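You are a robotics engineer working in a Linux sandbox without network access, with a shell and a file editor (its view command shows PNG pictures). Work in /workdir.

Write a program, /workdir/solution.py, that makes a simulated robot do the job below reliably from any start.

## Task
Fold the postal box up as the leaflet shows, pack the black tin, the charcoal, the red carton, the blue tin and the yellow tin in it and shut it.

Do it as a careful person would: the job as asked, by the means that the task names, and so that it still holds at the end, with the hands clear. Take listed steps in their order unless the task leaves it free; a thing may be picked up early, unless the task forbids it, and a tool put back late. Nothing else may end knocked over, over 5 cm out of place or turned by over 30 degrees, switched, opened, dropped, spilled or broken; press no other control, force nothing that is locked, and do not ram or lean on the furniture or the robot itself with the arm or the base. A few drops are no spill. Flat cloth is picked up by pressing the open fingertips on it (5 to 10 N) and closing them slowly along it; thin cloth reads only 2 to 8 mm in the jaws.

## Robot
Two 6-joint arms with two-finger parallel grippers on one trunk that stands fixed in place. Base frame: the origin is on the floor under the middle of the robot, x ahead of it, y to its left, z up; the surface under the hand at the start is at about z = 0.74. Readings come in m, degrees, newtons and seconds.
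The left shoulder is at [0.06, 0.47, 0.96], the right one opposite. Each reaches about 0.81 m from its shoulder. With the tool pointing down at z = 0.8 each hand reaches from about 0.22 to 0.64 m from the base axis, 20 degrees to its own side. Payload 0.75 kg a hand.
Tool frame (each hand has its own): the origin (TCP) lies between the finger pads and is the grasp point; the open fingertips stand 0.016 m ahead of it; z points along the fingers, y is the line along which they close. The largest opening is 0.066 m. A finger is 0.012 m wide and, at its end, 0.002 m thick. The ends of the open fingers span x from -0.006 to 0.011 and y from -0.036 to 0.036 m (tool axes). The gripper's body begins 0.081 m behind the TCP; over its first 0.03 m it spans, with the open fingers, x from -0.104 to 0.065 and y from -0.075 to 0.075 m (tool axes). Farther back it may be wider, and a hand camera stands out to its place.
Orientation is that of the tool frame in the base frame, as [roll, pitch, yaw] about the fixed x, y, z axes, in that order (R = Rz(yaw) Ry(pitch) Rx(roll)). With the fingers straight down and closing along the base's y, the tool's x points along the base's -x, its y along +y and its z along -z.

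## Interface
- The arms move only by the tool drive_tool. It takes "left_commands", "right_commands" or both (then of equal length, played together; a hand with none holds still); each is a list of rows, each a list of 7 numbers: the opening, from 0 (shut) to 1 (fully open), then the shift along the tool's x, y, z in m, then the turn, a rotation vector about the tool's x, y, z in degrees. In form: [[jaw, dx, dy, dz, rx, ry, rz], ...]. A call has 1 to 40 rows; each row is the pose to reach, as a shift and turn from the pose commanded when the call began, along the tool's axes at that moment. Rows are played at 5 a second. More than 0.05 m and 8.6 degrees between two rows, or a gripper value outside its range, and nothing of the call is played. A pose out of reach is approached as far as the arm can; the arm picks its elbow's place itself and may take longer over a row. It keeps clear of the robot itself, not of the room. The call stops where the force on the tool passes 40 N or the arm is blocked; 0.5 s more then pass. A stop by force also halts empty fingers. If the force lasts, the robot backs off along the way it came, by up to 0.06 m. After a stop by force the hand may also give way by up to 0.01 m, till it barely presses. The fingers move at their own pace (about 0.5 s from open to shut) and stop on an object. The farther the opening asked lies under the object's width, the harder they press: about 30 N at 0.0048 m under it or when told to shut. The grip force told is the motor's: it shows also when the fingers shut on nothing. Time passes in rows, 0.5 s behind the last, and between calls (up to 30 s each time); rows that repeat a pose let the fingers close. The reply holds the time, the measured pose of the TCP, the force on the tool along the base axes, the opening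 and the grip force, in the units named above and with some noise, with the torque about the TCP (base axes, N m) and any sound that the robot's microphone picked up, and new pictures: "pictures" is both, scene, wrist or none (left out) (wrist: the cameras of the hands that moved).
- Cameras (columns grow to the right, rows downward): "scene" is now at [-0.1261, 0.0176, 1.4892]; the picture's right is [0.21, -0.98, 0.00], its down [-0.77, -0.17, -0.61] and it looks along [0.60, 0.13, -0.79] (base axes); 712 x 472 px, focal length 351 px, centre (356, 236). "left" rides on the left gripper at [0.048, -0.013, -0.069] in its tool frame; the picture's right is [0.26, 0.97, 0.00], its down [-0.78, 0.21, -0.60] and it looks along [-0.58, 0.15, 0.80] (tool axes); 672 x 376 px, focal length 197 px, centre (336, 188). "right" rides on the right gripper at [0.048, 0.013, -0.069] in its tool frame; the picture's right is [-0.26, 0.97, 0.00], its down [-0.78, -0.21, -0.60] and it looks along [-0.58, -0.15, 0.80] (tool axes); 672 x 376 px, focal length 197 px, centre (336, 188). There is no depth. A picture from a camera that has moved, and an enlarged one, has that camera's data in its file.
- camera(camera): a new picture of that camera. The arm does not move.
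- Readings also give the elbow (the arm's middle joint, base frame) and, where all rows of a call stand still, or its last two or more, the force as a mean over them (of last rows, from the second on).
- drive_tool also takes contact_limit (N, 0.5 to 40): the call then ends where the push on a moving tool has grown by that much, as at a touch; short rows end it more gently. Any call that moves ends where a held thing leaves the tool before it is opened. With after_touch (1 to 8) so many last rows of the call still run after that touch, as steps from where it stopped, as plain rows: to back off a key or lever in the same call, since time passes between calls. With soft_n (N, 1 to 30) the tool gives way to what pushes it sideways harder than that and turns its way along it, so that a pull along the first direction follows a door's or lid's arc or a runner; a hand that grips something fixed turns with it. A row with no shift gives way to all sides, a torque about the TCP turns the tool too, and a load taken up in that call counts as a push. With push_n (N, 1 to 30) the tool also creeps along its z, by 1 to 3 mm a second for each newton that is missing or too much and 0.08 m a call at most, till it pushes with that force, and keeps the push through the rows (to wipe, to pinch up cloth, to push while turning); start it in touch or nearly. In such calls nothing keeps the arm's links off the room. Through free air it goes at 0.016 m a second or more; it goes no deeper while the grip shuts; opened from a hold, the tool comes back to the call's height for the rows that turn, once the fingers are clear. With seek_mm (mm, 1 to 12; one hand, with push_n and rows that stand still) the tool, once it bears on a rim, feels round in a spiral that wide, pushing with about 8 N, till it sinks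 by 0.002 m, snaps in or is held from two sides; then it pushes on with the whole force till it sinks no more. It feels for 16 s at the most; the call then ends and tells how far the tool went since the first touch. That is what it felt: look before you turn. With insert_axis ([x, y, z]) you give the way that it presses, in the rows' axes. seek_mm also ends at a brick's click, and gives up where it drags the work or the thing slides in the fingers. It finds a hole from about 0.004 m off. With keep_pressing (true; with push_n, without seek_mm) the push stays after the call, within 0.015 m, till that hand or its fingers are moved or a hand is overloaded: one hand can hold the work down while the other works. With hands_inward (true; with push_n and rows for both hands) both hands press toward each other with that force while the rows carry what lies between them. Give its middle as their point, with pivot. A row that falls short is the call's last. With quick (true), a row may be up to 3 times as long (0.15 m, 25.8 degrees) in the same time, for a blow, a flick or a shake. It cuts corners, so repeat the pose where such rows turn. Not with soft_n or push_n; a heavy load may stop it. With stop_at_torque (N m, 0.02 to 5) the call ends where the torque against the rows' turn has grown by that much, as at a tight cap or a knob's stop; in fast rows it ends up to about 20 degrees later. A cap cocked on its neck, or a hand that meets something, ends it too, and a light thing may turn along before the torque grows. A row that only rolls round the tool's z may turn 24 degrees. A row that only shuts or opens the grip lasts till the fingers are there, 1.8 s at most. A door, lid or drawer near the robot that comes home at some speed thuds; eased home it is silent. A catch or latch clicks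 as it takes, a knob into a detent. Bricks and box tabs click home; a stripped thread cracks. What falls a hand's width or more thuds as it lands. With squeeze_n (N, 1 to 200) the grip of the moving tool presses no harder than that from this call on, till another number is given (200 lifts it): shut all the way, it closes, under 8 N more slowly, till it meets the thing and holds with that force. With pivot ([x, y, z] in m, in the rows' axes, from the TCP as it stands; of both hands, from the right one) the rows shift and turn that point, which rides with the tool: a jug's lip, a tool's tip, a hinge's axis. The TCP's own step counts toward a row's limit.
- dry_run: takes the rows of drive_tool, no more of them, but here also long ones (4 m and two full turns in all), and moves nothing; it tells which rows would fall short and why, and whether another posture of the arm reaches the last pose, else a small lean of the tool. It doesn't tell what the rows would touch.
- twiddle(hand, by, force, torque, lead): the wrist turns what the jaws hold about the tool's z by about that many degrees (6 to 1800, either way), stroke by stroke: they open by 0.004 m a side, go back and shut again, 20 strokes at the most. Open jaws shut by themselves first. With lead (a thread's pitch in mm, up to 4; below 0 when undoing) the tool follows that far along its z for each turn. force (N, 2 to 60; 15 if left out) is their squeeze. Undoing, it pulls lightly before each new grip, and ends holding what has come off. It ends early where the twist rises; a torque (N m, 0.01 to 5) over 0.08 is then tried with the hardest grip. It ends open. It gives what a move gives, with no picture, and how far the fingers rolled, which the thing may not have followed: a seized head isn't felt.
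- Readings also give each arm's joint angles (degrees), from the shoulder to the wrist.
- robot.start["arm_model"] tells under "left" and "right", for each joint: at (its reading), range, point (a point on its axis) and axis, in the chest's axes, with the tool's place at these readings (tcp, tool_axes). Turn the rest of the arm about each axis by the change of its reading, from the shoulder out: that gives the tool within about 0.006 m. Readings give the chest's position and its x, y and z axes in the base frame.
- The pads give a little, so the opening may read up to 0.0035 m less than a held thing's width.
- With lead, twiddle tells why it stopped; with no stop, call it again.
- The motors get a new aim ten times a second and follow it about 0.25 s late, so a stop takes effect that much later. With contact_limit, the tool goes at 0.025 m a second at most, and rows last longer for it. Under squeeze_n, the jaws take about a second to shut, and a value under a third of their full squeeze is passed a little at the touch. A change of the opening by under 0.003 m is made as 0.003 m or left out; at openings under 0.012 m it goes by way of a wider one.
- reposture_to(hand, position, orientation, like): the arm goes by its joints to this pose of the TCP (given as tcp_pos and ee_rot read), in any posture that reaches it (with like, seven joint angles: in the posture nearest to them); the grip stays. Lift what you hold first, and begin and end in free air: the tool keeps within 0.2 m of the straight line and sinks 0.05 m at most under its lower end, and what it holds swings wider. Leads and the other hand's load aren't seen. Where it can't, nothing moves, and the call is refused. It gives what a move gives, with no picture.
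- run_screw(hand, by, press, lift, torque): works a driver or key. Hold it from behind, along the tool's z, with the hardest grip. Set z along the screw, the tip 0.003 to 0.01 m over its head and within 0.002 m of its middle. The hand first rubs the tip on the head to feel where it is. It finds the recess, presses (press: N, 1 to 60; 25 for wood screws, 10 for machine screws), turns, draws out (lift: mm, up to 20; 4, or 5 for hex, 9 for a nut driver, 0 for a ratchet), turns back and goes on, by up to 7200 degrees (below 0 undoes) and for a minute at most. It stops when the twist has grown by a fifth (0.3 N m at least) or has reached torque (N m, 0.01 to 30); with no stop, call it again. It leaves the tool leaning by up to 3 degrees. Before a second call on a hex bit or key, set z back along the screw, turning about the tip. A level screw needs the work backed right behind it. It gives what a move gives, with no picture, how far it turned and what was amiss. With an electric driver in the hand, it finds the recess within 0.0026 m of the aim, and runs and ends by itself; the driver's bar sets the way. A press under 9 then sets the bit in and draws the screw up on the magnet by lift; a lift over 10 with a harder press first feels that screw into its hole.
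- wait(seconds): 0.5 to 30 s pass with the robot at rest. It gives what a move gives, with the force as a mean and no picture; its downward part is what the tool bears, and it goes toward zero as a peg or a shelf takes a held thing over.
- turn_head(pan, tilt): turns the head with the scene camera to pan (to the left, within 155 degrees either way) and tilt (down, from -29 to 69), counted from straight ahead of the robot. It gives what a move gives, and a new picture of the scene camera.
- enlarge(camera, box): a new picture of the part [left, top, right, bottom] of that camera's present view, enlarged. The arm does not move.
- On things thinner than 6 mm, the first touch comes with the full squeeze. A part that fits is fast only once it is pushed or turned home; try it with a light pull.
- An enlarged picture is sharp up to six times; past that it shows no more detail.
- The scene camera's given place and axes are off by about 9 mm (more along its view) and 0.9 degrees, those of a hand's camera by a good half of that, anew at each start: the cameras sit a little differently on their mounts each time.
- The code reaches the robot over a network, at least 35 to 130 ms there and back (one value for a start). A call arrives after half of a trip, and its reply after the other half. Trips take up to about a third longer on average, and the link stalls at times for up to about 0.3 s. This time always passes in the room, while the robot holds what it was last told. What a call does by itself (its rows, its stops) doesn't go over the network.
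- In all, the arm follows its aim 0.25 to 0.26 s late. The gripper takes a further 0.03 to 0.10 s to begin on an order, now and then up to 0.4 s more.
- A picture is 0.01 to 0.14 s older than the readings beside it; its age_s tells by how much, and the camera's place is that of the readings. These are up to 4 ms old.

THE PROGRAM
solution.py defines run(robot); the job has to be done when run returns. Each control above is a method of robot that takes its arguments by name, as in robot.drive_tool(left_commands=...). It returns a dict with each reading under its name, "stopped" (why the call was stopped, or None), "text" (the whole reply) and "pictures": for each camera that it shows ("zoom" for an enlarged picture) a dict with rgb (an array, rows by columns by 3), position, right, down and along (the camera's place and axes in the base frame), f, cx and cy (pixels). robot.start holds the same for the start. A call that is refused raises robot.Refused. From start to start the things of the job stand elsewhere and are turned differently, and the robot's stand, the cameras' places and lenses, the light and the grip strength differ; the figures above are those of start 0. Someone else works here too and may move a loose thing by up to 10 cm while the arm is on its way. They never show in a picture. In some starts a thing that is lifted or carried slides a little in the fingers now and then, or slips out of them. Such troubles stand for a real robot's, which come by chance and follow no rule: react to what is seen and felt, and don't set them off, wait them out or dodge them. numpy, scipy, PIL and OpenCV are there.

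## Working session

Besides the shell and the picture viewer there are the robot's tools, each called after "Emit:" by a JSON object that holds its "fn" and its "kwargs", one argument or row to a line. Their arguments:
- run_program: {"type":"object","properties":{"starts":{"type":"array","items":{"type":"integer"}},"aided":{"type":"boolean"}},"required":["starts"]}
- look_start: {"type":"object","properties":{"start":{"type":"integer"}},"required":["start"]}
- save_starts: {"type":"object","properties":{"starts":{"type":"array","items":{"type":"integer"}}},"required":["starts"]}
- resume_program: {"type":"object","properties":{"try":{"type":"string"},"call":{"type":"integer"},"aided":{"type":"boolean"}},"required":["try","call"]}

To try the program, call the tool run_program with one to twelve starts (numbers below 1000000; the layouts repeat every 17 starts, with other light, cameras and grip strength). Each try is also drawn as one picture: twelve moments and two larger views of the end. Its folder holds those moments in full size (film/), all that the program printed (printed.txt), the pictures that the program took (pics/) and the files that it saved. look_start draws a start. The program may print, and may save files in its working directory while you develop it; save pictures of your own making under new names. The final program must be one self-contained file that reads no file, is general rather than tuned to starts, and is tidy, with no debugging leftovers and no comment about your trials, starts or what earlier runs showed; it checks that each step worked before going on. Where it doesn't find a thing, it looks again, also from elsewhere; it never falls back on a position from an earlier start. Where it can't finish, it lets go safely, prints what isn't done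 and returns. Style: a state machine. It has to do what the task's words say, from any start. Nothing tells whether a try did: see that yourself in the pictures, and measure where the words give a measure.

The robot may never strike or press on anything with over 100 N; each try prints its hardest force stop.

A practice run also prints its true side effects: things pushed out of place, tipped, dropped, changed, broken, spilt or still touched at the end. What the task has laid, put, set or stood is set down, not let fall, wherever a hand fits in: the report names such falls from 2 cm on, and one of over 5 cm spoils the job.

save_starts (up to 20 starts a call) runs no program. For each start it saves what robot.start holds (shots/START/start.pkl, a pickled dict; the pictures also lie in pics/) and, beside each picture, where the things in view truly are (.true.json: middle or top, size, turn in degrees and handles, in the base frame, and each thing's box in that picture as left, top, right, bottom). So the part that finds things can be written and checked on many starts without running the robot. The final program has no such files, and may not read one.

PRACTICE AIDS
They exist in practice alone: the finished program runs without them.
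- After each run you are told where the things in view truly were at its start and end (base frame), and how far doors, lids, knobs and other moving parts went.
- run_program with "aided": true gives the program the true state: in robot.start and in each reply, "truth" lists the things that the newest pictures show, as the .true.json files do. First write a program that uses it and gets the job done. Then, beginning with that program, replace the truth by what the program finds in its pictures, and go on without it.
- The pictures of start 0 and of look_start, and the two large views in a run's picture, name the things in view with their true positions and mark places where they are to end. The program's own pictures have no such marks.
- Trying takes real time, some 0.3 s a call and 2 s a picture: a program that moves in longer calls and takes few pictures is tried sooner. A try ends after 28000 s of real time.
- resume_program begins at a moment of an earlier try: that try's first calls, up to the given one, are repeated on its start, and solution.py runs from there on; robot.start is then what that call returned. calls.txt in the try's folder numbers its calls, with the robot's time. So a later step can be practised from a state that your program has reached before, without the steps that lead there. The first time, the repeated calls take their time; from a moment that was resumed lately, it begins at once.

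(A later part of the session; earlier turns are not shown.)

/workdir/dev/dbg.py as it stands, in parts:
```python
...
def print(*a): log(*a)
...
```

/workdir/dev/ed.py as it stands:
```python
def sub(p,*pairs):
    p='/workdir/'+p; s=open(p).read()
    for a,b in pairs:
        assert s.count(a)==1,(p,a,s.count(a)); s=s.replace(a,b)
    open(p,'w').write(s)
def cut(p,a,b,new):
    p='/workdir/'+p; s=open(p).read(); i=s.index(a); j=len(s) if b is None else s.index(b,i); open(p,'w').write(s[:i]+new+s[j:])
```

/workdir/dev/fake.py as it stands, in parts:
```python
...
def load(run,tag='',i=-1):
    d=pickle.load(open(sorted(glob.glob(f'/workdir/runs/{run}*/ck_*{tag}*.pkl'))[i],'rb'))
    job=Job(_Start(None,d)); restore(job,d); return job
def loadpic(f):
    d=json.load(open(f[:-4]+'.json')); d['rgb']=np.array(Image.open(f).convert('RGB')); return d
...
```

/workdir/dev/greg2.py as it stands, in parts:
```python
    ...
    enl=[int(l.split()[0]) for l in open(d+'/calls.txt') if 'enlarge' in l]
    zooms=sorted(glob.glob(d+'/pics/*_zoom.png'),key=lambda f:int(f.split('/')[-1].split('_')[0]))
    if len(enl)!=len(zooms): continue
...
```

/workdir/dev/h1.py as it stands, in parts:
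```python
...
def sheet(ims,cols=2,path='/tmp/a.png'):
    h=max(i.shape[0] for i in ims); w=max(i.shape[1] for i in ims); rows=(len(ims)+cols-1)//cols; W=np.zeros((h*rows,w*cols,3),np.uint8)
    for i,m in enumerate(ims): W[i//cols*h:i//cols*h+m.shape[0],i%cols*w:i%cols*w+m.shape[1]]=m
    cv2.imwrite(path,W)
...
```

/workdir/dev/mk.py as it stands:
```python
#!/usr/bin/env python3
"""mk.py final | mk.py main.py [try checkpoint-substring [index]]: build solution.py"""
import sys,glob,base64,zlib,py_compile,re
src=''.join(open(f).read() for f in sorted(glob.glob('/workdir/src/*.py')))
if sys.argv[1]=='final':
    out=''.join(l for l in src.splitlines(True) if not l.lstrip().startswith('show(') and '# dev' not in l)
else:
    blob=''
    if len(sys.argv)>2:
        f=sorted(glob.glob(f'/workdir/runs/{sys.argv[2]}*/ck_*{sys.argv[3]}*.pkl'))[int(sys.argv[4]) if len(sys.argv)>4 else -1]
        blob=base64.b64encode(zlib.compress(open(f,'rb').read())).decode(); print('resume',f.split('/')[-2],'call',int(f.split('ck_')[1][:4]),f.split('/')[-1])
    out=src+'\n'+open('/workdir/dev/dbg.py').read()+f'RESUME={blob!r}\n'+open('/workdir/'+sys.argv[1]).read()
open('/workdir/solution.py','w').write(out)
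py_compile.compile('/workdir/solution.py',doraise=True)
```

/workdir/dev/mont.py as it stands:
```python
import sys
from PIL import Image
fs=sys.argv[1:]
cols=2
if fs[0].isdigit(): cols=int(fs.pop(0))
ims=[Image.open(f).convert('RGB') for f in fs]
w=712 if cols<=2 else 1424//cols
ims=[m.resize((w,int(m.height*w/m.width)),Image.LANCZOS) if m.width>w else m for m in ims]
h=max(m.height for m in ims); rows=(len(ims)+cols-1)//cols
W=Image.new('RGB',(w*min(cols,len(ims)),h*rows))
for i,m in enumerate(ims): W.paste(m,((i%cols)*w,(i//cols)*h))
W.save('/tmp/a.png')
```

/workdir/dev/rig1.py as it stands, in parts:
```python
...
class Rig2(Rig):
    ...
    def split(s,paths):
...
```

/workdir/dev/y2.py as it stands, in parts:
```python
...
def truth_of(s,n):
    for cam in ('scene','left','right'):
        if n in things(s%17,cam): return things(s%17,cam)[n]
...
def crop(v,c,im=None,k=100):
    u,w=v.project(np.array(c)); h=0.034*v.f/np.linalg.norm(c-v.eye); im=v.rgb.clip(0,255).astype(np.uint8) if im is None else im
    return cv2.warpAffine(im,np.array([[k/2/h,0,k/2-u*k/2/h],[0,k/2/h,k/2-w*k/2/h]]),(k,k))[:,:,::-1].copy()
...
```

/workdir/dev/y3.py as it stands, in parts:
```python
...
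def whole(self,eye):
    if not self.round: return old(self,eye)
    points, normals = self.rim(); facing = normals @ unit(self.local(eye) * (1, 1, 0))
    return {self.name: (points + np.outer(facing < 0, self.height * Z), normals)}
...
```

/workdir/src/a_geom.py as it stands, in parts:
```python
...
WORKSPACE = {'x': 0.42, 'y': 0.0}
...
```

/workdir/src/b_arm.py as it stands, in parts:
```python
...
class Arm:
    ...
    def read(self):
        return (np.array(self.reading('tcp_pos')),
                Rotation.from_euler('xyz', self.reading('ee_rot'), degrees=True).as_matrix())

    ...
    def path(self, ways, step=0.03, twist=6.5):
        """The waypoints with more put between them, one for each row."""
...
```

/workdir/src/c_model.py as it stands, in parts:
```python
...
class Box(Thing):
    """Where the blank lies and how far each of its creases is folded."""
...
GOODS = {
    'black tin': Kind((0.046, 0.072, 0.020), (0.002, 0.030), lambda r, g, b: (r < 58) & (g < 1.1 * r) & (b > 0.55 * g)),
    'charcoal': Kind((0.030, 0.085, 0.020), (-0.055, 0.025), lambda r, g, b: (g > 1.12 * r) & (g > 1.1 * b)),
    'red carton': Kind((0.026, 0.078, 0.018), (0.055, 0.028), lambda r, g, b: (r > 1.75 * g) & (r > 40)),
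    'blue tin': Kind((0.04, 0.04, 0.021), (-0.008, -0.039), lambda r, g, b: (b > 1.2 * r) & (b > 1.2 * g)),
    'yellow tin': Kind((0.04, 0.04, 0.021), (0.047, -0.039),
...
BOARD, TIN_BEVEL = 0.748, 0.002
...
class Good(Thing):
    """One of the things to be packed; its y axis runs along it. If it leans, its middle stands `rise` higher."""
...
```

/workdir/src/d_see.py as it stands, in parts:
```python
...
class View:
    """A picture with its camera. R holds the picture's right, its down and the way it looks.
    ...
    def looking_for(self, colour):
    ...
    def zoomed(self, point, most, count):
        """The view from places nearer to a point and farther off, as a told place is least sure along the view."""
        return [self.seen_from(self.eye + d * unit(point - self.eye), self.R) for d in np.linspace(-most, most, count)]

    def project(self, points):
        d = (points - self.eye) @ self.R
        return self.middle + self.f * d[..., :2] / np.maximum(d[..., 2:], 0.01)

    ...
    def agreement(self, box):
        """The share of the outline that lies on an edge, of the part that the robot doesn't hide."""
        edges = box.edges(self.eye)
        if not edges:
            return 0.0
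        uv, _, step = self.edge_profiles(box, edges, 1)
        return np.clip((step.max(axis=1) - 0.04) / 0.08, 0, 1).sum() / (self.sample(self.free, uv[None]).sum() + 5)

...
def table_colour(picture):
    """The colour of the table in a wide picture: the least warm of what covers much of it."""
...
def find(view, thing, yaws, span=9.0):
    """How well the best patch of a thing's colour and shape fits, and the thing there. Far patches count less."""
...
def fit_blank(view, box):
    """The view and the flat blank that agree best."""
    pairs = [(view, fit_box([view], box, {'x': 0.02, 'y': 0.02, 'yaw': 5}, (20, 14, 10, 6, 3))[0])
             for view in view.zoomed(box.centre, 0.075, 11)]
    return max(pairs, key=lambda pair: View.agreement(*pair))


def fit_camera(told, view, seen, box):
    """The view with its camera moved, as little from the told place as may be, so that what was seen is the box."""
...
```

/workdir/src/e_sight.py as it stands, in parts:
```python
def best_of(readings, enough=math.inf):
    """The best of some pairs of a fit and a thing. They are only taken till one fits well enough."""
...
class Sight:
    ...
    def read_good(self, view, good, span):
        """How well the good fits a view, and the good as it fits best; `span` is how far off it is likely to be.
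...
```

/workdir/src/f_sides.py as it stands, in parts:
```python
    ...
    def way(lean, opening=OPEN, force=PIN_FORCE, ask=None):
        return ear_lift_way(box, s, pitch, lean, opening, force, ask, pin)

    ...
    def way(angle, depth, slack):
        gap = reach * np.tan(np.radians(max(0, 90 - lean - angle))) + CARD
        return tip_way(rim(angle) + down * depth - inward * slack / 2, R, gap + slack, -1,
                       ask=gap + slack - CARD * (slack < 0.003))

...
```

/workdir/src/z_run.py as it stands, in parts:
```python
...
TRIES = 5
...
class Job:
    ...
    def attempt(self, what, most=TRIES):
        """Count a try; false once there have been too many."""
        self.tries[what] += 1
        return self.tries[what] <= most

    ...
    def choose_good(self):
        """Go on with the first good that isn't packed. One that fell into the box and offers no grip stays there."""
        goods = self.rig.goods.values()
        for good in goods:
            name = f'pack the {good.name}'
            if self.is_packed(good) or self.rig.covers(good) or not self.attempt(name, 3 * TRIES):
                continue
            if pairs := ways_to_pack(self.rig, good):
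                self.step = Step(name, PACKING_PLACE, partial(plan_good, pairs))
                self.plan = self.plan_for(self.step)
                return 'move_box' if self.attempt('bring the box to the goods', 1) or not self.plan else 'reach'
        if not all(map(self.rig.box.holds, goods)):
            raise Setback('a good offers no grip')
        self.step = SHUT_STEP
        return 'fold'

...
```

```bash
cd /workdir && awk '{printf "%s:%s:%s ", $1,$2,substr($4,1,5)}' runs/104_start206/calls.txt | fold -w 250 | head -60; grep -n -i "refus" runs/104_start206/calls.txt | head
```

```text
1:2.4:repos 2:4.0:repos 3:5.4:turn_ 4:6.0:enlar 5:6.5:enlar 6:6.7:camer 7:6.8:enlar 8:7.1:camer 9:9.6:repos 10:10.7:wait 11:10.8:camer 12:12.2:repos 13:13.3:wait 14:13.4:camer 15:14.8:repos 16:15.9:wait 17:16.0:camer 18:17.7:repos 19:18.8:wait 20:18.
9:camer 21:20.1:repos 22:21.2:wait 23:21.3:camer 24:22.6:repos 25:23.7:wait 26:23.8:camer 27:25.3:repos 28:26.4:wait 29:26.5:camer 30:28.4:repos 31:29.6:wait 32:29.7:camer 33:31.3:repos 34:32.4:wait 35:32.5:camer 36:34.0:repos 37:35.1:wait 38:35.2:ca
mer 39:36.3:repos 40:37.4:wait 41:37.5:camer 42:38.9:repos 43:40.0:wait 44:40.1:camer 45:42.1:repos 46:43.2:wait 47:43.3:camer 48:45.0:repos 49:46.1:wait 50:46.2:camer 51:48.7:repos 52:48.8:enlar 53:50.7:enlar 54:50.9:camer 55:53.2:repos 56:54.3:wait
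 57:54.4:camer 58:55.9:repos 59:57.0:wait 60:57.1:camer 61:59.1:repos 62:60.2:wait 63:60.4:camer 64:61.4:repos 65:62.5:wait 66:62.6:camer 67:64.1:repos 68:65.2:wait 69:65.3:camer 70:66.6:repos 71:67.7:wait 72:67.8:camer 73:69.2:repos 74:70.3:wait 75:
70.4:camer 76:71.6:repos 77:72.7:wait 78:72.8:camer 79:75.0:repos 80:76.2:wait 81:76.3:camer 82:78.4:repos 83:79.5:wait 84:79.6:camer 85:80.8:repos 86:81.9:wait 87:82.0:camer 88:83.3:repos 89:84.4:wait 90:84.5:camer 91:86.8:repos 92:86.8:enlar 93:88.
3:camer 94:88.5:enlar 95:91.0:repos 96:92.4:drive 97:93.6:drive 98:94.9:drive 99:96.1:drive 100:97.7:drive 101:99.5:drive 102:102.3:drive 103:109.1:drive 104:110.6:drive 105:113.6:drive 106:115.8:repos 107:115.9:enlar 108:119.1:repos 109:120.7:drive 
110:122.5:drive 111:124.3:drive 112:125.5:drive 113:126.8:drive 114:128.9:repos 115:129.0:enlar 116:131.3:repos 117:132.9:drive 118:134.8:drive 119:143.4:drive 120:145.0:drive 121:146.7:drive 122:147.9:drive 123:149.2:drive 124:151.0:repos 125:151.1:
enlar 126:154.7:repos 127:157.4:drive 128:160.6:drive 129:162.1:drive 130:165.5:drive 131:173.1:wait 132:174.9:drive 133:176.1:drive 134:177.3:drive 135:179.9:repos 136:180.0:enlar 137:183.4:repos 138:186.3:drive 139:187.9:drive 140:189.3:drive 141:1
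96.3:drive 142:198.9:wait 143:201.8:drive 144:203.2:drive 145:204.4:drive 146:205.8:drive 147:212.4:drive 148:220.0:wait 149:223.6:drive 150:224.8:drive 151:226.0:drive 152:228.2:repos 153:228.3:enlar 154:231.7:repos 155:233.7:drive 156:235.1:drive 1
57:237.2:drive 158:238.0:drive 159:239.2:drive 160:240.4:drive 161:242.8:repos 162:242.9:enlar 163:245.1:repos 164:246.5:drive 165:247.7:drive 166:248.9:drive 167:250.1:drive 168:251.8:drive 169:253.7:drive 170:255.9:drive 171:262.7:drive 172:264.1:d
rive 173:267.2:drive 174:269.0:repos 175:269.1:enlar 176:271.3:repos 177:272.9:drive 178:274.7:drive 179:283.3:drive 180:285.0:drive 181:286.7:drive 182:287.9:drive 183:289.1:drive 184:291.3:repos 185:291.4:enlar 186:295.0:repos 187:297.6:drive 188:2
99.3:drive 189:300.1:repos 190:302.9:drive 191:304.4:drive 192:307.9:drive 193:315.5:wait 194:317.3:drive 195:318.5:drive 196:319.7:drive 197:322.0:repos 198:322.1:enlar 199:325.6:repos 200:328.4:drive 201:330.0:drive 202:331.4:drive 203:338.5:drive 
204:341.1:wait 205:343.9:drive 206:345.1:drive 207:346.3:drive 208:347.7:drive 209:353.8:drive 210:361.4:wait 211:365.0:drive 212:366.2:drive 213:367.4:drive 214:369.4:repos 215:369.5:enlar 216:373.0:repos 217:374.8:drive 218:376.0:drive 219:377.2:dr
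ive 220:378.4:drive 221:379.5:drive 222:381.9:repos 223:383.7:drive 224:385.1:drive 225:391.2:drive 226:398.8:wait 227:401.7:drive 228:402.9:drive 229:403.9:drive 230:404.7:drive 231:406.3:drive 232:408.7:repos 233:410.8:repos 234:410.9:enlar 235:413
.7:repos 236:415.7:drive 237:416.9:drive 238:418.1:drive 239:419.3:drive 240:420.4:drive 241:422.9:repos 242:424.7:drive 243:426.1:drive 244:432.1:drive 245:439.7:wait 246:442.4:drive 247:443.6:drive 248:444.6:drive 249:445.4:drive 250:446.8:drive 25
1:449.4:repos 252:451.7:repos 253:451.8:enlar 254:454.4:repos 255:456.2:drive 256:457.4:drive 257:458.6:drive 258:459.8:drive 259:460.9:drive 260:462.6:repos 261:464.5:drive 262:465.9:drive 263:471.9:drive 264:479.5:wait 265:482.3:drive 266:483.6:dri
ve 267:484.8:drive 268:485.6:drive 269:486.8:drive 270:488.7:repos 271:490.9:repos 272:491.0:enlar 273:494.3:repos 274:496.1:drive 275:497.3:drive 276:498.6:drive 277:499.8:drive 278:500.8:drive 279:504.0:repos 280:506.0:drive 281:507.4:drive 282:513
.4:drive 283:521.0:wait 284:523.6:drive 285:524.9:drive 286:526.1:drive 287:526.9:drive 288:528.3:drive 289:530.8:repos 290:533.7:repos 291:533.8:enlar 292:536.6:repos 293:539.4:repos 294:541.5:drive 295:542.9:drive 296:544.5:drive 297:546.9:drive 29
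8:549.1:drive 299:555.6:drive 300:561.2:wait 301:564.6:drive 302:565.4:drive 303:566.6:drive 304:567.8:drive 305:570.7:repos 306:572.7:repos 307:572.8:enlar 308:575.8:repos 309:577.9:drive 310:579.5:drive 311:580.5:drive 312:582.7:repos 313:584.3:dri
ve 314:590.3:drive 315:592.5:drive 316:593.9:drive 317:595.3:drive 318:599.4:drive 319:603.2:drive 320:604.1:drive 321:605.3:drive 322:606.7:drive 323:607.5:drive 324:608.8:drive 325:610.0:drive 326:611.8:repos 327:614.2:repos 328:614.3:enlar 329:617
.1:repos 330:621.5:drive 331:623.6:drive 332:625.8:repos 333:625.9:enlar 334:628.5:repos 335:630.5:drive 336:631.9:drive 337:633.7:repos 338:635.3:drive 339:637.9:drive 340:640.1:drive 341:646.4:drive 342:652.0:wait 343:655.8:drive 344:656.6:drive 34
5:658.0:drive 346:659.2:drive 347:661.2:repos 348:663.6:repos 349:663.8:enlar 350:667.2:repos 351:669.0:drive 352:670.5:drive 353:671.5:drive 354:675.0:repos 355:676.1:repos 356:677.2:repos 357:678.2:repos 358:679.0:repos 359:679.8:drive 360:681.6:dr
ive 361:683.8:drive 362:685.1:repos 363:688.7:repos 364:691.1:repos 365:691.2:enlar 366:692.5:enlar 367:695.1:repos 368:697.1:drive 369:698.5:drive 370:699.6:drive 371:700.7:repos 372:704.0:repos 373:705.8:drive 374:707.2:drive 375:710.8:drive 376:71
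3.9:drive 377:721.5:wait 378:725.1:drive 379:726.3:drive 380:727.3:drive 381:728.1:drive 382:729.4:drive 383:730.6:drive 384:731.7:repos 385:733.7:repos 386:736.1:repos 387:736.2:enlar 388:739.7:repos 389:741.7:drive 390:743.1:drive 391:744.1:drive 3
92:745.9:repos 393:747.7:drive 394:749.2:drive 395:754.6:drive 396:758.8:drive 397:766.4:wait 398:770.6:drive 399:771.8:drive 400:772.8:drive 401:773.7:drive 402:774.9:drive 403:776.1:drive 404:777.1:repos 405:778.8:repos 406:781.2:repos 407:781.3:en
lar 408:784.9:repos 409:786.9:drive 410:788.3:drive 411:789.4:drive 412:791.3:repos 413:793.1:drive 414:794.5:drive 415:798.8:drive 416:801.8:drive 417:809.4:wait 418:812.2:drive 419:813.4:drive 420:814.4:drive 421:815.2:drive 422:816.5:drive 423:817
.9:drive 424:818.9:repos 425:821.2:repos 426:823.7:repos 427:823.8:enlar 428:827.0:repos 429:831.5:drive 430:833.5:drive 431:835.6:repos 432:835.7:enlar 433:836.1:enlar 434:838.0:repos 435:840.4:repos 436:841.4:repos 437:843.4:drive 438:844.8:drive 4
39:847.9:drive 440:848.7:drive 441:849.9:drive 442:851.1:drive 443:852.1:repos 444:854.6:repos 445:854.8:enlar 446:855.1:enlar 447:858.2:repos 448:859.8:drive 449:860.0:camer 450:862.3:repos 451:864.0:drive 452:864.1:camer 453:866.6:drive 454:867.8:d
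rive 455:868.7:repos 456:869.5:repos 457:870.5:drive 458:873.1:drive 459:875.1:drive 460:877.5:repos 461:877.6:enlar 462:877.9:enlar 463:881.1:repos 464:882.7:drive 465:882.8:camer 466:885.2:repos 467:886.9:drive 468:887.0:camer 469:889.5:drive 470:8
90.7:drive 471:891.5:repos 472:892.4:repos 473:893.6:drive 474:896.3:drive 475:898.7:drive 476:901.1:repos 477:901.2:enlar 478:901.5:enlar 479:904.6:repos 480:906.2:drive 481:906.3:camer 482:909.7:drive 483:910.9:drive 484:912.5:drive 485:912.7:camer
 486:918.3:drive 487:918.4:camer 488:921.5:drive 489:922.9:drive 490:924.1:drive 491:925.5:drive 492:926.3:drive 493:928.4:drive 494:929.6:drive 495:930.8:drive 496:932.9:repos 497:933.0:enlar 498:933.3:enlar 499:937.2:repos 500:938.8:drive 501:938.9
:camer 502:941.5:drive 503:942.8:drive 504:944.4:drive 505:944.5:camer 506:948.9:drive 507:949.0:camer 508:950.9:drive 509:952.3:drive 510:953.5:drive 511:954.9:drive 512:955.8:drive 513:957.0:drive 514:958.2:drive 515:959.2:drive 516:961.9:repos 517
:962.0:enlar 518:962.3:enlar 519:968.1:repos 520:969.8:drive 521:969.9:camer 522:972.5:drive 523:973.7:drive 524:975.3:drive 525:975.4:camer 526:980.2:drive 527:980.3:camer 528:982.2:drive 529:983.6:drive 530:984.8:drive 531:986.2:drive 532:987.1:dri
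ve 533:988.3:drive 534:989.5:drive 535:990.5:drive 536:993.3:repos 537:993.6:enlar 538:993.9:enlar 539:1000.0:repos 540:1001.6:drive 541:1001.7:camer 542:1004.1:drive 543:1005.3:drive 544:1006.9:drive 545:1007.0:camer 546:1011.3:drive 547:1011.4:came
r 548:1013.2:drive 549:1014.6:drive 550:1015.9:drive 551:1017.3:drive 552:1018.1:drive 553:1019.3:drive 554:1020.5:drive 555:1021.6:drive 556:1024.4:repos 557:1024.5:enlar 558:1024.8:enlar 559:1033.8:repos 560:1035.4:drive 561:1035.5:camer 562:1037.8
:drive 563:1039.1:drive 564:1040.7:drive 565:1040.8:camer 566:1044.4:drive 567:1044.5:camer 568:1046.4:drive 569:1047.8:drive 570:1049.0:drive 571:1050.4:drive 572:1051.2:drive 573:1052.4:drive 574:1053.7:drive 575:1054.7:drive 576:1057.5:repos 577:1
057.6:enlar 578:1057.8:enlar 579:1060.9:repos 580:1063.0:drive 581:1065.1:repos 582:1070.9:drive 583:1073.6:drive 584:1076.8:drive 585:1079.2:drive 586:1082.5:drive 587:1085.7:drive 588:1087.2:drive 589:1088.9:drive 590:1096.5:wait 591:1098.5:drive 5
92:1099.8:repos 593:1101.8:repos 594:1104.6:repos 595:1104.7:enlar 
```

View /workdir/runs/104_start206/film.png

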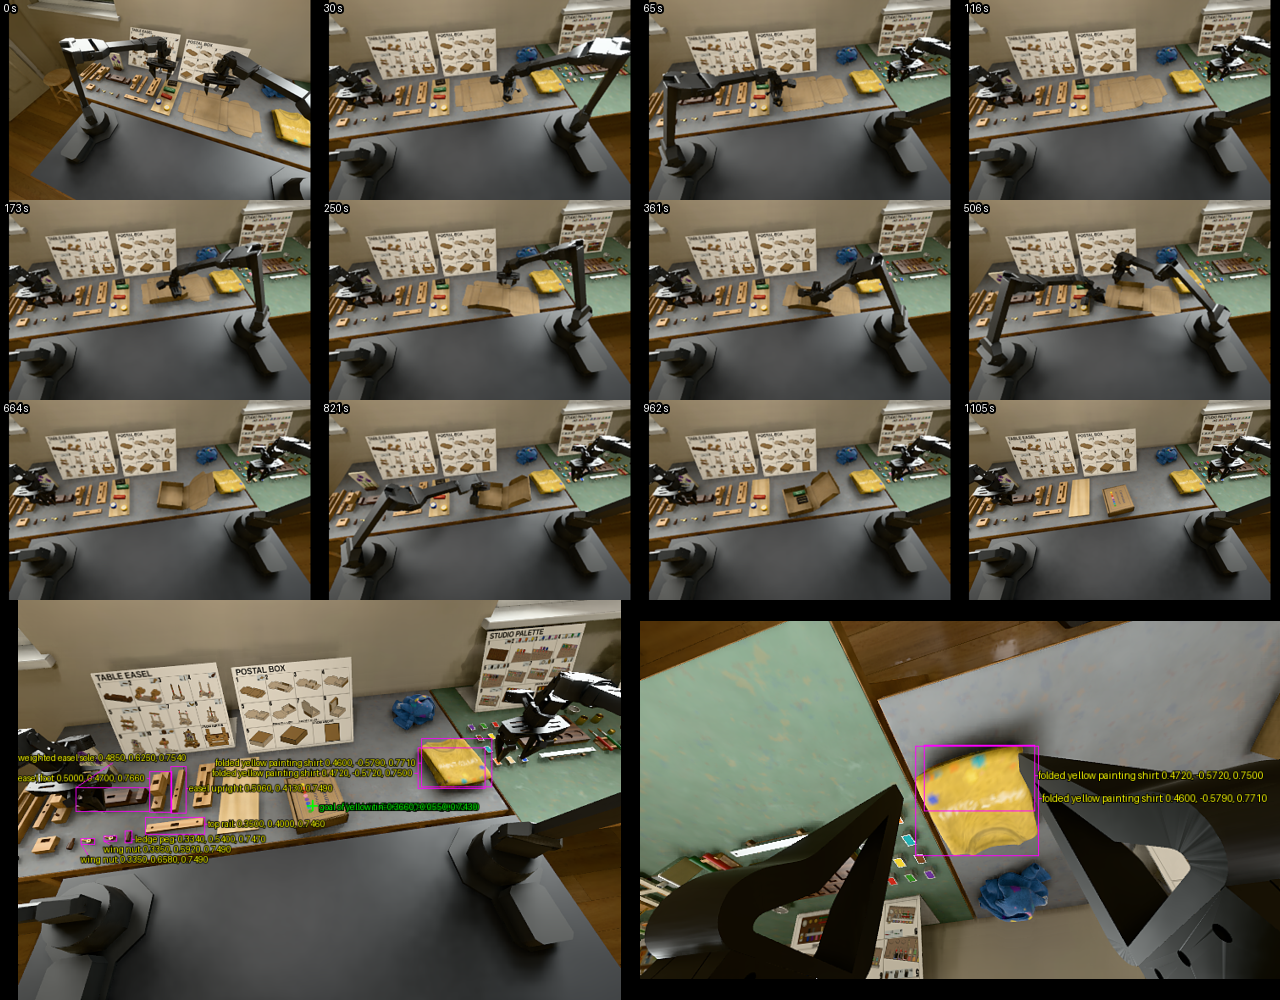

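```bash
cd /workdir/runs/104_start206/pics && ls | awk -F_ '$1>430 && $1<495' | grep png | tr '\n' ' '; python3 /workdir/dev/mont.py 3 $(ls *.png | awk -F_ '$1>444 && $1<492' | sort -V | head -12)
```

```text
438_zoom.png 460_zoom.png 481_zoom.png 486_zoom.png 487_zoom.png 
```

View /tmp/a.png

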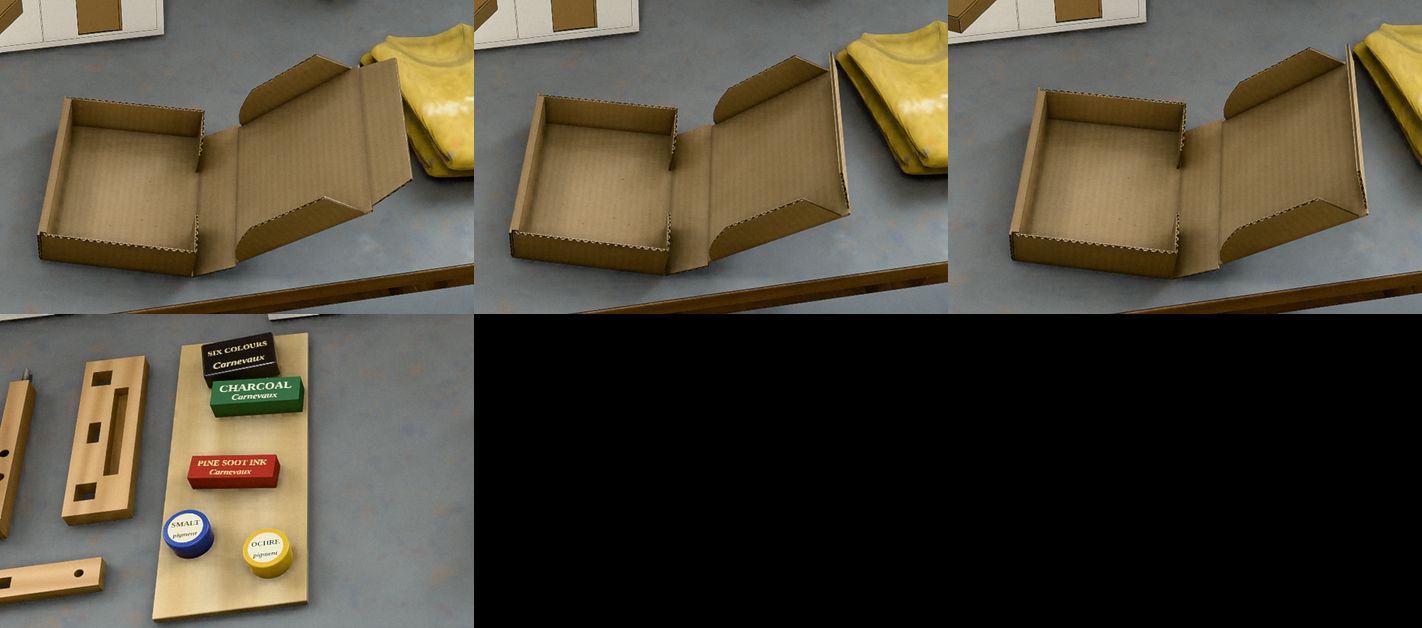

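```bash
cd /workdir/runs/104_start206/pics && ls *.png | sort -V | awk -F_ '$1>484' | tr '\n' ' '; python3 /workdir/dev/mont.py 3 $(ls *.png | awk -F_ '$1>486' | sort -V | sed -n 1,15p)
```

```text
486_zoom.png 487_zoom.png 499_zoom.png 500_zoom.png 503_left.png 506_left.png 516_zoom.png 517_zoom.png 520_left.png 523_left.png 532_zoom.png 533_zoom.png 536_left.png 541_left.png 543_left.png 553_zoom.png 554_zoom.png 557_left.png 561_left.png 563_left.png 574_zoom.png 575_zoom.png 578_left.png 582_left.png 584_left.png 594_zoom.png 595_zoom.png 598_left.png 602_left.png 604_left.png 615_zoom.png 616_zoom.png 619_left.png 623_left.png 625_left.png 635_zoom.png 636_zoom.png 654_zoom.png 
```

View /tmp/a.png

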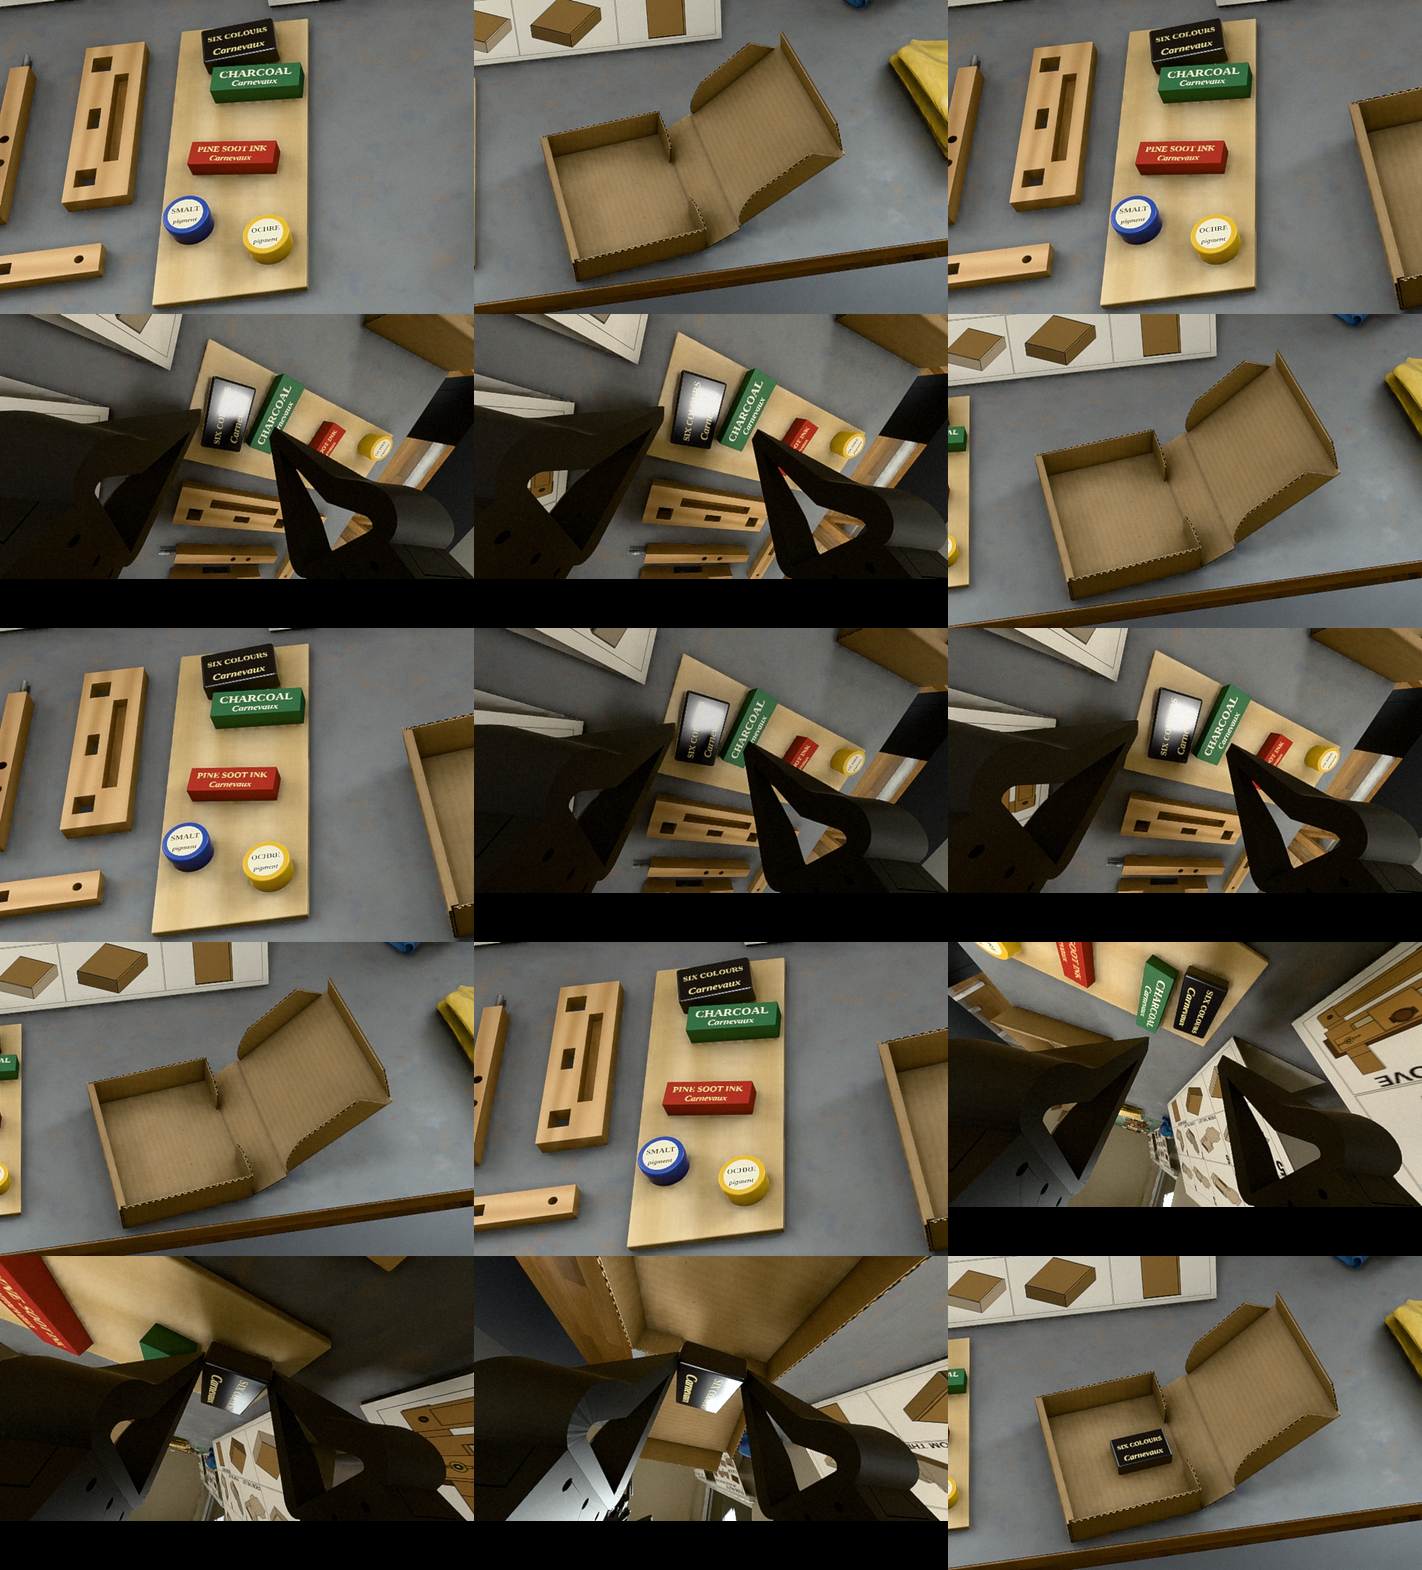

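```bash
cd /workdir && for d in runs/09[3-9]* runs/10*; do cat $d/log.txt $d/printed.txt 2>/dev/null | grep "^setback" | cut -c1-70 | sort -u | sed "s/[0-9.]\+/N/g; s|\$| @$(basename $d | cut -c1-3,10-)|"; done | awk -F@ '{a[$1]=a[$1]" "$2; n[$1]++} END {for (k in a) print n[k], k, a[k]}' | sort -rn | cut -c1-260; ls -d runs/09[3-9]* runs/10* | wc -l; cat src/i_lid.py
```

```text
14 setback: it slipped from the fingers   094115 094116 094119 094120 098117 098121 098122 098123 098124 098125 098127 101145 101147 104211
5 setback: the charcoal is not where it was   093112 093114 098121 101145 102152
3 setback: the fingers missed the charcoal   094120 101145 103122
3 setback: the black tin is not where it was   094115 094119 098123
3 setback: something is in the way under the left hand   094119 098124 104206
2 setback: the tabs did not go into their slots   094118 104207
2 setback: the fingers missed the red carton   102143 102152
2 setback: the blue tin is not where it was   093103 094119
2 setback: a hand fell short of its path   098117 101138
1 setback: there is no room for the next fold   098128
1 setback: the yellow tin is not where it was   094119
1 setback: the red carton is not where it was   098124
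1 setback: the fingers missed the blue tin   104207
1 setback: the charcoal has slid in the fingers   098127
1 setback: the blue tin has slid in the fingers   094115
1 setback: something is in the way of the red carton   099124
1 setback: reposture_to was refused: it found no way there; nothing move   104206
1 setback: lost sight of the box   094117
1 setback: found no flat box   104205
1 setback: a good offers no grip   102151
58


# ------------------------------------------------------------------ the lid
# The left hand holds the tray by its front wall while the right one raises the lid and twists its wings and flap in.

GRASPS = [(x, pitch, lean) for lean in (0, 5) for x in (0.0, 0.04) for pitch in (10, 20, 30)]
FLAP_GRIPS = (0, 20), (0, 30), (0.03, 15), (0, 10), (-0.04, 20)
TIPPING = 15

# The angles of the back wall's crease and the lid's, and the force that it takes to hold them.
RAISE = [(11, 6, 0), (22, 8, 2), (34, 8, 2), (48, 8, 2), (62, 8, 2), (76, 8, 2), (90, 14, 2), (90, 32, 2),
         (78, 22, 1), (62, 15, 0), (42, 8, 0)]


def grasp_way(box, x, pitch, lean, opening=0.0, rise=0.0, force=0):
    """The double front wall between the fingers."""
    R = box.R @ tool_axes(Y, lean, pitch)
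    return tip_way(box(x, -HALF_Y + 0.0033, 0.014 + rise), R, opening, force=-force * Z)


def grasp_ways(box, grasp):
    return [grasp_way(box, *grasp, 0.032, 0.06), grasp_way(box, *grasp, 0.032), grasp_way(box, *grasp, force=14)]


def take_front(arm, box, grasp, flip):
    top, low, _ = grasp_ways(box, grasp)
    arm.jump(top, flip=flip)
    arm.move(top, low, low, low, step=0.02)
    arm.grip(0, 4)
    if not DOUBLE_WALL - 0.004 < arm.opening < DOUBLE_WALL + 0.004:
        raise Setback('the fingers missed the front wall')


def leave_front(arm):
    arm.move(arm.way._replace(wrench=NO_WRENCH))
    arm.grip(0.028)
    arm.shift(0.07 * Z)


def plan_lid(rig, box, ways_for, options, places=()):
    """The right hand's waypoints and flip, and the left hand's grasp and flip, also for these places of the box."""
    left, right = rig.left, rig.right
    for grasp, left_flip in itertools.product(GRASPS, FLIPS):
        held = grasp_ways(box, grasp) + [grasp_way(b, *grasp) for b in places]
        if left.strain(held, left_flip, NOBODY) <= 0:
            beside = left.body_along(held[2:], left_flip)
            for option in options:
                ways = ways_for(box, *option)
                for flip in FLIPS:
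                    if right.strain(ways, flip, beside) <= 0:
                        return ways, flip, grasp, left_flip
            break
    raise Setback('the lid is out of reach')


def tipped(box, angle):
    """The box tipped up on the lower edge of its front wall."""
    edge = HALF_Y + CARD / 2
    x, y, z = box(0, edge * (cos(angle) - 1), edge * sin(angle))
    return box.but({'x': x, 'y': y, 'z': z, 'roll': angle})


def raise_ways(box, x, heading):
    """The lower fingertip goes in under the flap, swings the back wall upright, and comes back out."""
    R, ways = tool_axes(turn(Z, heading) @ -box.y, 55), []
    for back, lid, force in RAISE:
        lifted = box.but({'back': back, 'lid': lid})
        ways.append(tip_way(lifted.on('flap', x, FLAP_Y + 0.01, -CARD / 2), R, OPEN, -1,
                            force * lifted.frame('flap')[0][:, 2]))
    return [shifted(ways[0], 0.1 * box.y + 0.02 * Z), shifted(ways[0], 0.085 * box.y), *ways,
            shifted(ways[-1], 0.04 * box.y + 0.02 * Z)]


def plan_raise(rig, box):
    keep_off_plate(box.but({'back': 25, 'lid': 8}))
    options = list(itertools.product((-0.04, 0), (0, -20, 20, -40)))
    return plan_lid(rig, box, raise_ways, options, [tipped(box, TIPPING)])


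def raise_lid(rig, ways, flip, grasp, left_flip):
    left, right, box = rig.left, rig.right, rig.box
    take_front(left, box, grasp, left_flip)
    right.jump(ways[0], flip=flip)
    left.move(*[grasp_way(tipped(box, a), *grasp) for a in steps(0, TIPPING, 3)])
    right.move(*ways[:3], ways[2], step=0.015)
    show(right, 'under')
    left.move(*[grasp_way(tipped(box, a), *grasp, force=14 * (1 - a / TIPPING)) for a in steps(TIPPING, 0, 2)])
    show(left, 'lowered')
    right.move(*ways[3:10], step=0.015)
    rig.call('wait', seconds=5)
    show(right, 'up')
    right.move(*ways[10:], step=0.02)
    leave_front(left)


def twist_way(box, name, spot, inward, angle, opening=0.0, rise=0.0):
    """A wing or the flap between the fingers. On the flat blank, their tips are at the spot and they point inward."""
    R, p = box.but({name: angle}).frame(name)
    return tip_way(p + R @ (spot - rise * inward), R @ np.column_stack([np.cross(Z, inward), Z, inward]), opening)


def twist_ways(box, name, spot, inward, far, back):
    """Take hold, lean the lid to this angle of the back wall, fold far, let it spring back, and let go."""
    start, rest, leaning = box[name], 0.62 * far, box.but({'back': back})

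    def way(box, angle, *more):
        return twist_way(box, name, spot, inward, angle, *more)

    there = [way(box.but({'back': a}), start) for a in np.linspace(box['back'], back, 4)[1:]]
    home = [way(box.but({'back': a}), rest) for a in np.linspace(back, box['back'], 4)[1:]]
    return [way(box, start, 0.034, 0.055), way(box, start, 0.034), *there,
            *[way(leaning, a) for a in np.linspace(start, far, 13)[1:]],
            *[way(leaning, a) for a in np.linspace(far, rest, 5)[1:]], *home, way(box, rest, 0.024, 0.05)]


def wing_ways(box, s, pitch, back):
    return twist_ways(box, ('wing', s), np.array([s * (LID_X + 0.026), 0.249, 0]),
                      np.array([-s * sin(pitch), -cos(pitch), 0]), 158, back)


def flap_ways(box, x, pitch, back):
    return twist_ways(box, 'flap', np.array([x, FLAP_Y + 0.013, 0]), np.array([-sin(pitch), -cos(pitch), 0]), 118, back)


def plan_wing(s, rig, box):
    return plan_lid(rig, box, wing_ways, [(s, pitch, back) for pitch in (30, 22, 15) for back in (box['back'], 66)])


def plan_flap(rig, box):
    return plan_lid(rig, box, flap_ways, [(*grip, box['back'] + more) for more in (0, -12, 12) for grip in FLAP_GRIPS])


def twist(rig, ways, flip, grasp, left_flip):
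    left, right = rig.left, rig.right
    take_front(left, rig.box, grasp, left_flip)
    left.move(grasp_way(rig.box, *grasp, force=7), grasp_way(rig.box, *grasp, force=14))
    right.jump(ways[0], flip=flip)
    right.move(ways[0], *ways[1:2] * 3, step=0.02)
    pinch(right, 'lid')
    show(right, 'pinched')
    right.move(*ways[2:11], step=0.015)
    show(right, 'half')
    right.move(*ways[11:17], step=0.015)
    rig.call('wait', seconds=7)
    show(right, 'twisted')
    held = right.opening > THINNEST
    right.move(*ways[17:-1], step=0.015)
    right.grip(0.024)
    right.move(ways[-1])
    leave_front(left)
    confirm(rig, held, 'lid')
```

```bash
cd /workdir && cat > /tmp/e4.py <<'EOF'
exec(open('/workdir/dev/ed.py').read())
sub('src/z_run.py',
('''        """Go on with the first good that isn't packed. One that fell into the box and offers no grip stays there."""
        goods = self.rig.goods.values()
''','''        """Go on with the first good that isn't packed.

        One that keeps failing waits till the others are out of its way. One that fell into the box and offers no grip
        stays there.
        """
        goods = sorted(self.rig.goods.values(), key=lambda good: self.tries[f'pack the {good.name}'] > 2 * TRIES)
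'''),
("not self.attempt(name, 3 * TRIES)","not self.attempt(name, 4 * TRIES)"))
EOF
python3 /tmp/e4.py; cat > dev/b3.py <<'EOF'
"""stress: first look with the exposure scaled so that the table reads `level`"""
exec(open('/workdir/dev/y2.py').read().split("if __name__")[0])
level=float(sys.argv[1]); job=load('102_start151','decide',0); sight=job.sight; seen=set(); n=0
for d in sorted(glob.glob('/workdir/runs/*'))[::-1]:
    s=int(d.split('start')[1]); P=d+'/pics/'
    if int(d.split('/')[-1][:3])<99 or s in seen or not all(os.path.exists(P+f) for f in ('003_scene.png','004_zoom.png','007_zoom.png','006_scene.png')): continue
    seen.add(s); pics=[loadpic(P+f) for f in ('003_scene.png','004_zoom.png','007_zoom.png')]; k=level/table_colour(pics[0]).max()
    for p in pics: p['rgb']=np.clip(p['rgb']*k,0,255).astype(np.uint8)
    grey=table_colour(pics[0]); whole=View(pics[0],grey); flat=Box({**WORKSPACE,'yaw':0})
    score,box=best_of(find(view, flat, range(0, 360, 4)) for view in whole.zoomed(flat.centre, 0.04, 3))
    v,b=fit_blank(View(pics[1],grey),box); t=truth_of(s,'postal box'); blank=Box({'x':t['centre'][0],'y':t['centre'][1],'yaw':t['yaw']})
    c=fit_camera(whole,v,b,blank); a=c.agreement(blank); out=[]
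    if s!=205:
      for name in GOODS:
        t=truth_of(s,name); m=truth_of(s,'red carton')['centre']; job.rig.table=None; job.rig.goods={}; job.rig.box=blank
        f,h=sight.read_good(View(pics[2],grey,c.eye,c.R),Good({'name':name,'x':m[0],'y':m[1],'z':BOARD,'yaw':180}),0.3)
        e=1000*np.linalg.norm(h.centre[:2]-t['centre'][:2])
        if f<0.45 or e>8: out.append(f'{name} {f:.2f} {e:.0f}')
    n+=1
    if a<0.7 or out: print(s,np.round(grey),f'score {score:.2f} agree {a:.2f}',out)
print(level,n)
EOF
(python3 dev/b3.py 235 | grep -v "^ " > /tmp/o1) & (python3 dev/b3.py 95 | grep -v "^ " > /tmp/o2); wait; cat /tmp/o1 /tmp/o2
```

```text
209 [231. 223. 212.] score 0.94 agree 0.96 ['yellow tin 0.28 140']
120 [212. 209. 199.] score 0.94 agree 0.98 ['yellow tin 0.40 146']
110 [232. 209. 199.] score 0.92 agree 0.99 ['yellow tin 0.41 11']
162 [235. 235. 224.] score 0.62 agree 0.69 []
152 [226. 225. 233.] score 0.88 agree 0.98 ['yellow tin 0.42 16']
150 [235. 230. 224.] score 0.89 agree 0.99 ['yellow tin 0.38 14']
148 [229. 208. 187.] score 0.89 agree 0.97 ['yellow tin 0.56 27']
146 [225. 223. 224.] score 0.84 agree 0.75 ['yellow tin 0.36 19']
142 [234. 224. 220.] score 0.84 agree 0.99 ['yellow tin 0.39 16']
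147 [236. 230. 217.] score 0.77 agree 0.61 ['yellow tin 0.37 3']
145 [227. 229. 229.] score 0.43 agree 0.24 ['charcoal 0.82 8']
138 [217. 220. 221.] score 0.94 agree 0.99 ['yellow tin 0.27 218']
136 [226. 214. 197.] score 0.85 agree 0.88 ['yellow tin 0.42 141']
235.0 31
95.0 31
```

```bash
cd /workdir && cat > dev/b4.py <<'EOF'
exec(open('/workdir/dev/y2.py').read().split("if __name__")[0])
ims=[]
for d in sorted(glob.glob('/workdir/runs/*'))[::-1]:
    s=int(d.split('start')[1]); P=d+'/pics/'
    if int(d.split('/')[-1][:3])<93 or not os.path.exists(P+'003_scene.png'): continue
    grey=table_colour(loadpic(P+'003_scene.png'))
    if np.max(grey)<198: continue
    zs=sorted(glob.glob(P+'*_zoom.png'),key=lambda f:int(f.split('/')[-1].split('_')[0])); t=truth_of(s,'yellow tin')
    for f in zs[:40]:
        p=loadpic(f); v=View(p,grey); u,w=v.project(np.array(t['centre']))
        if 60<u<650 and 40<w<440 and v.f>600:
            m=v.looking_for(GOODS['yellow tin'].colour); a=crop(v,np.array(t['centre']),p['rgb'],170); im=p['rgb'].copy(); im[m.mask>0]=(255,0,0)
            cv2.putText(a,f'{s} {np.max(grey):.0f}',(0,11),0,0.45,(255,0,0),1); ims+=[a,crop(v,np.array(t['centre']),im,170)]; break
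sheet(ims,8)
EOF
python3 dev/b4.py
```

```text
(no output)
```

View /tmp/a.png

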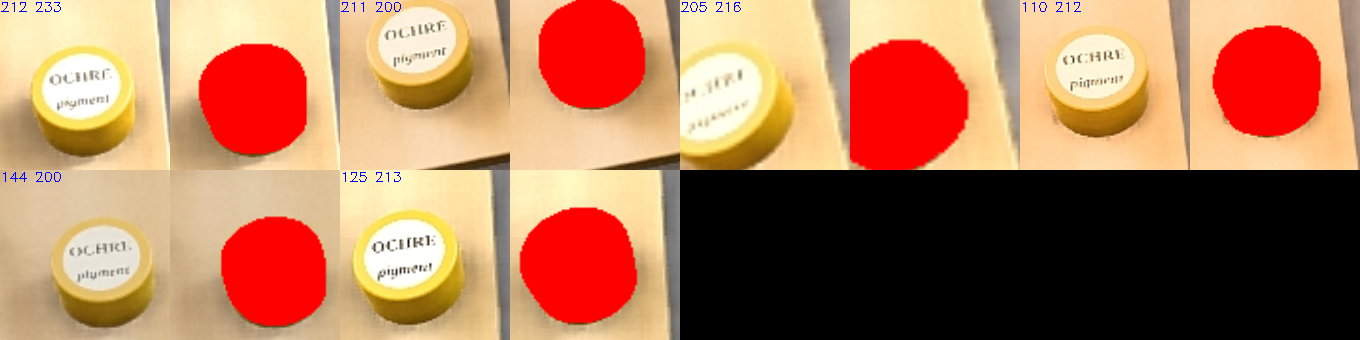

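```bash
cd /workdir && python3 dev/mk.py final && python3 dev/lint.py; cp solution.py bak/final_105.py; rm -rf bak/src_105; cp -r src bak/src_105
```

```text
once only: []
frame 657 {'name'}
undefined: set()
long: [] lines 2660
```

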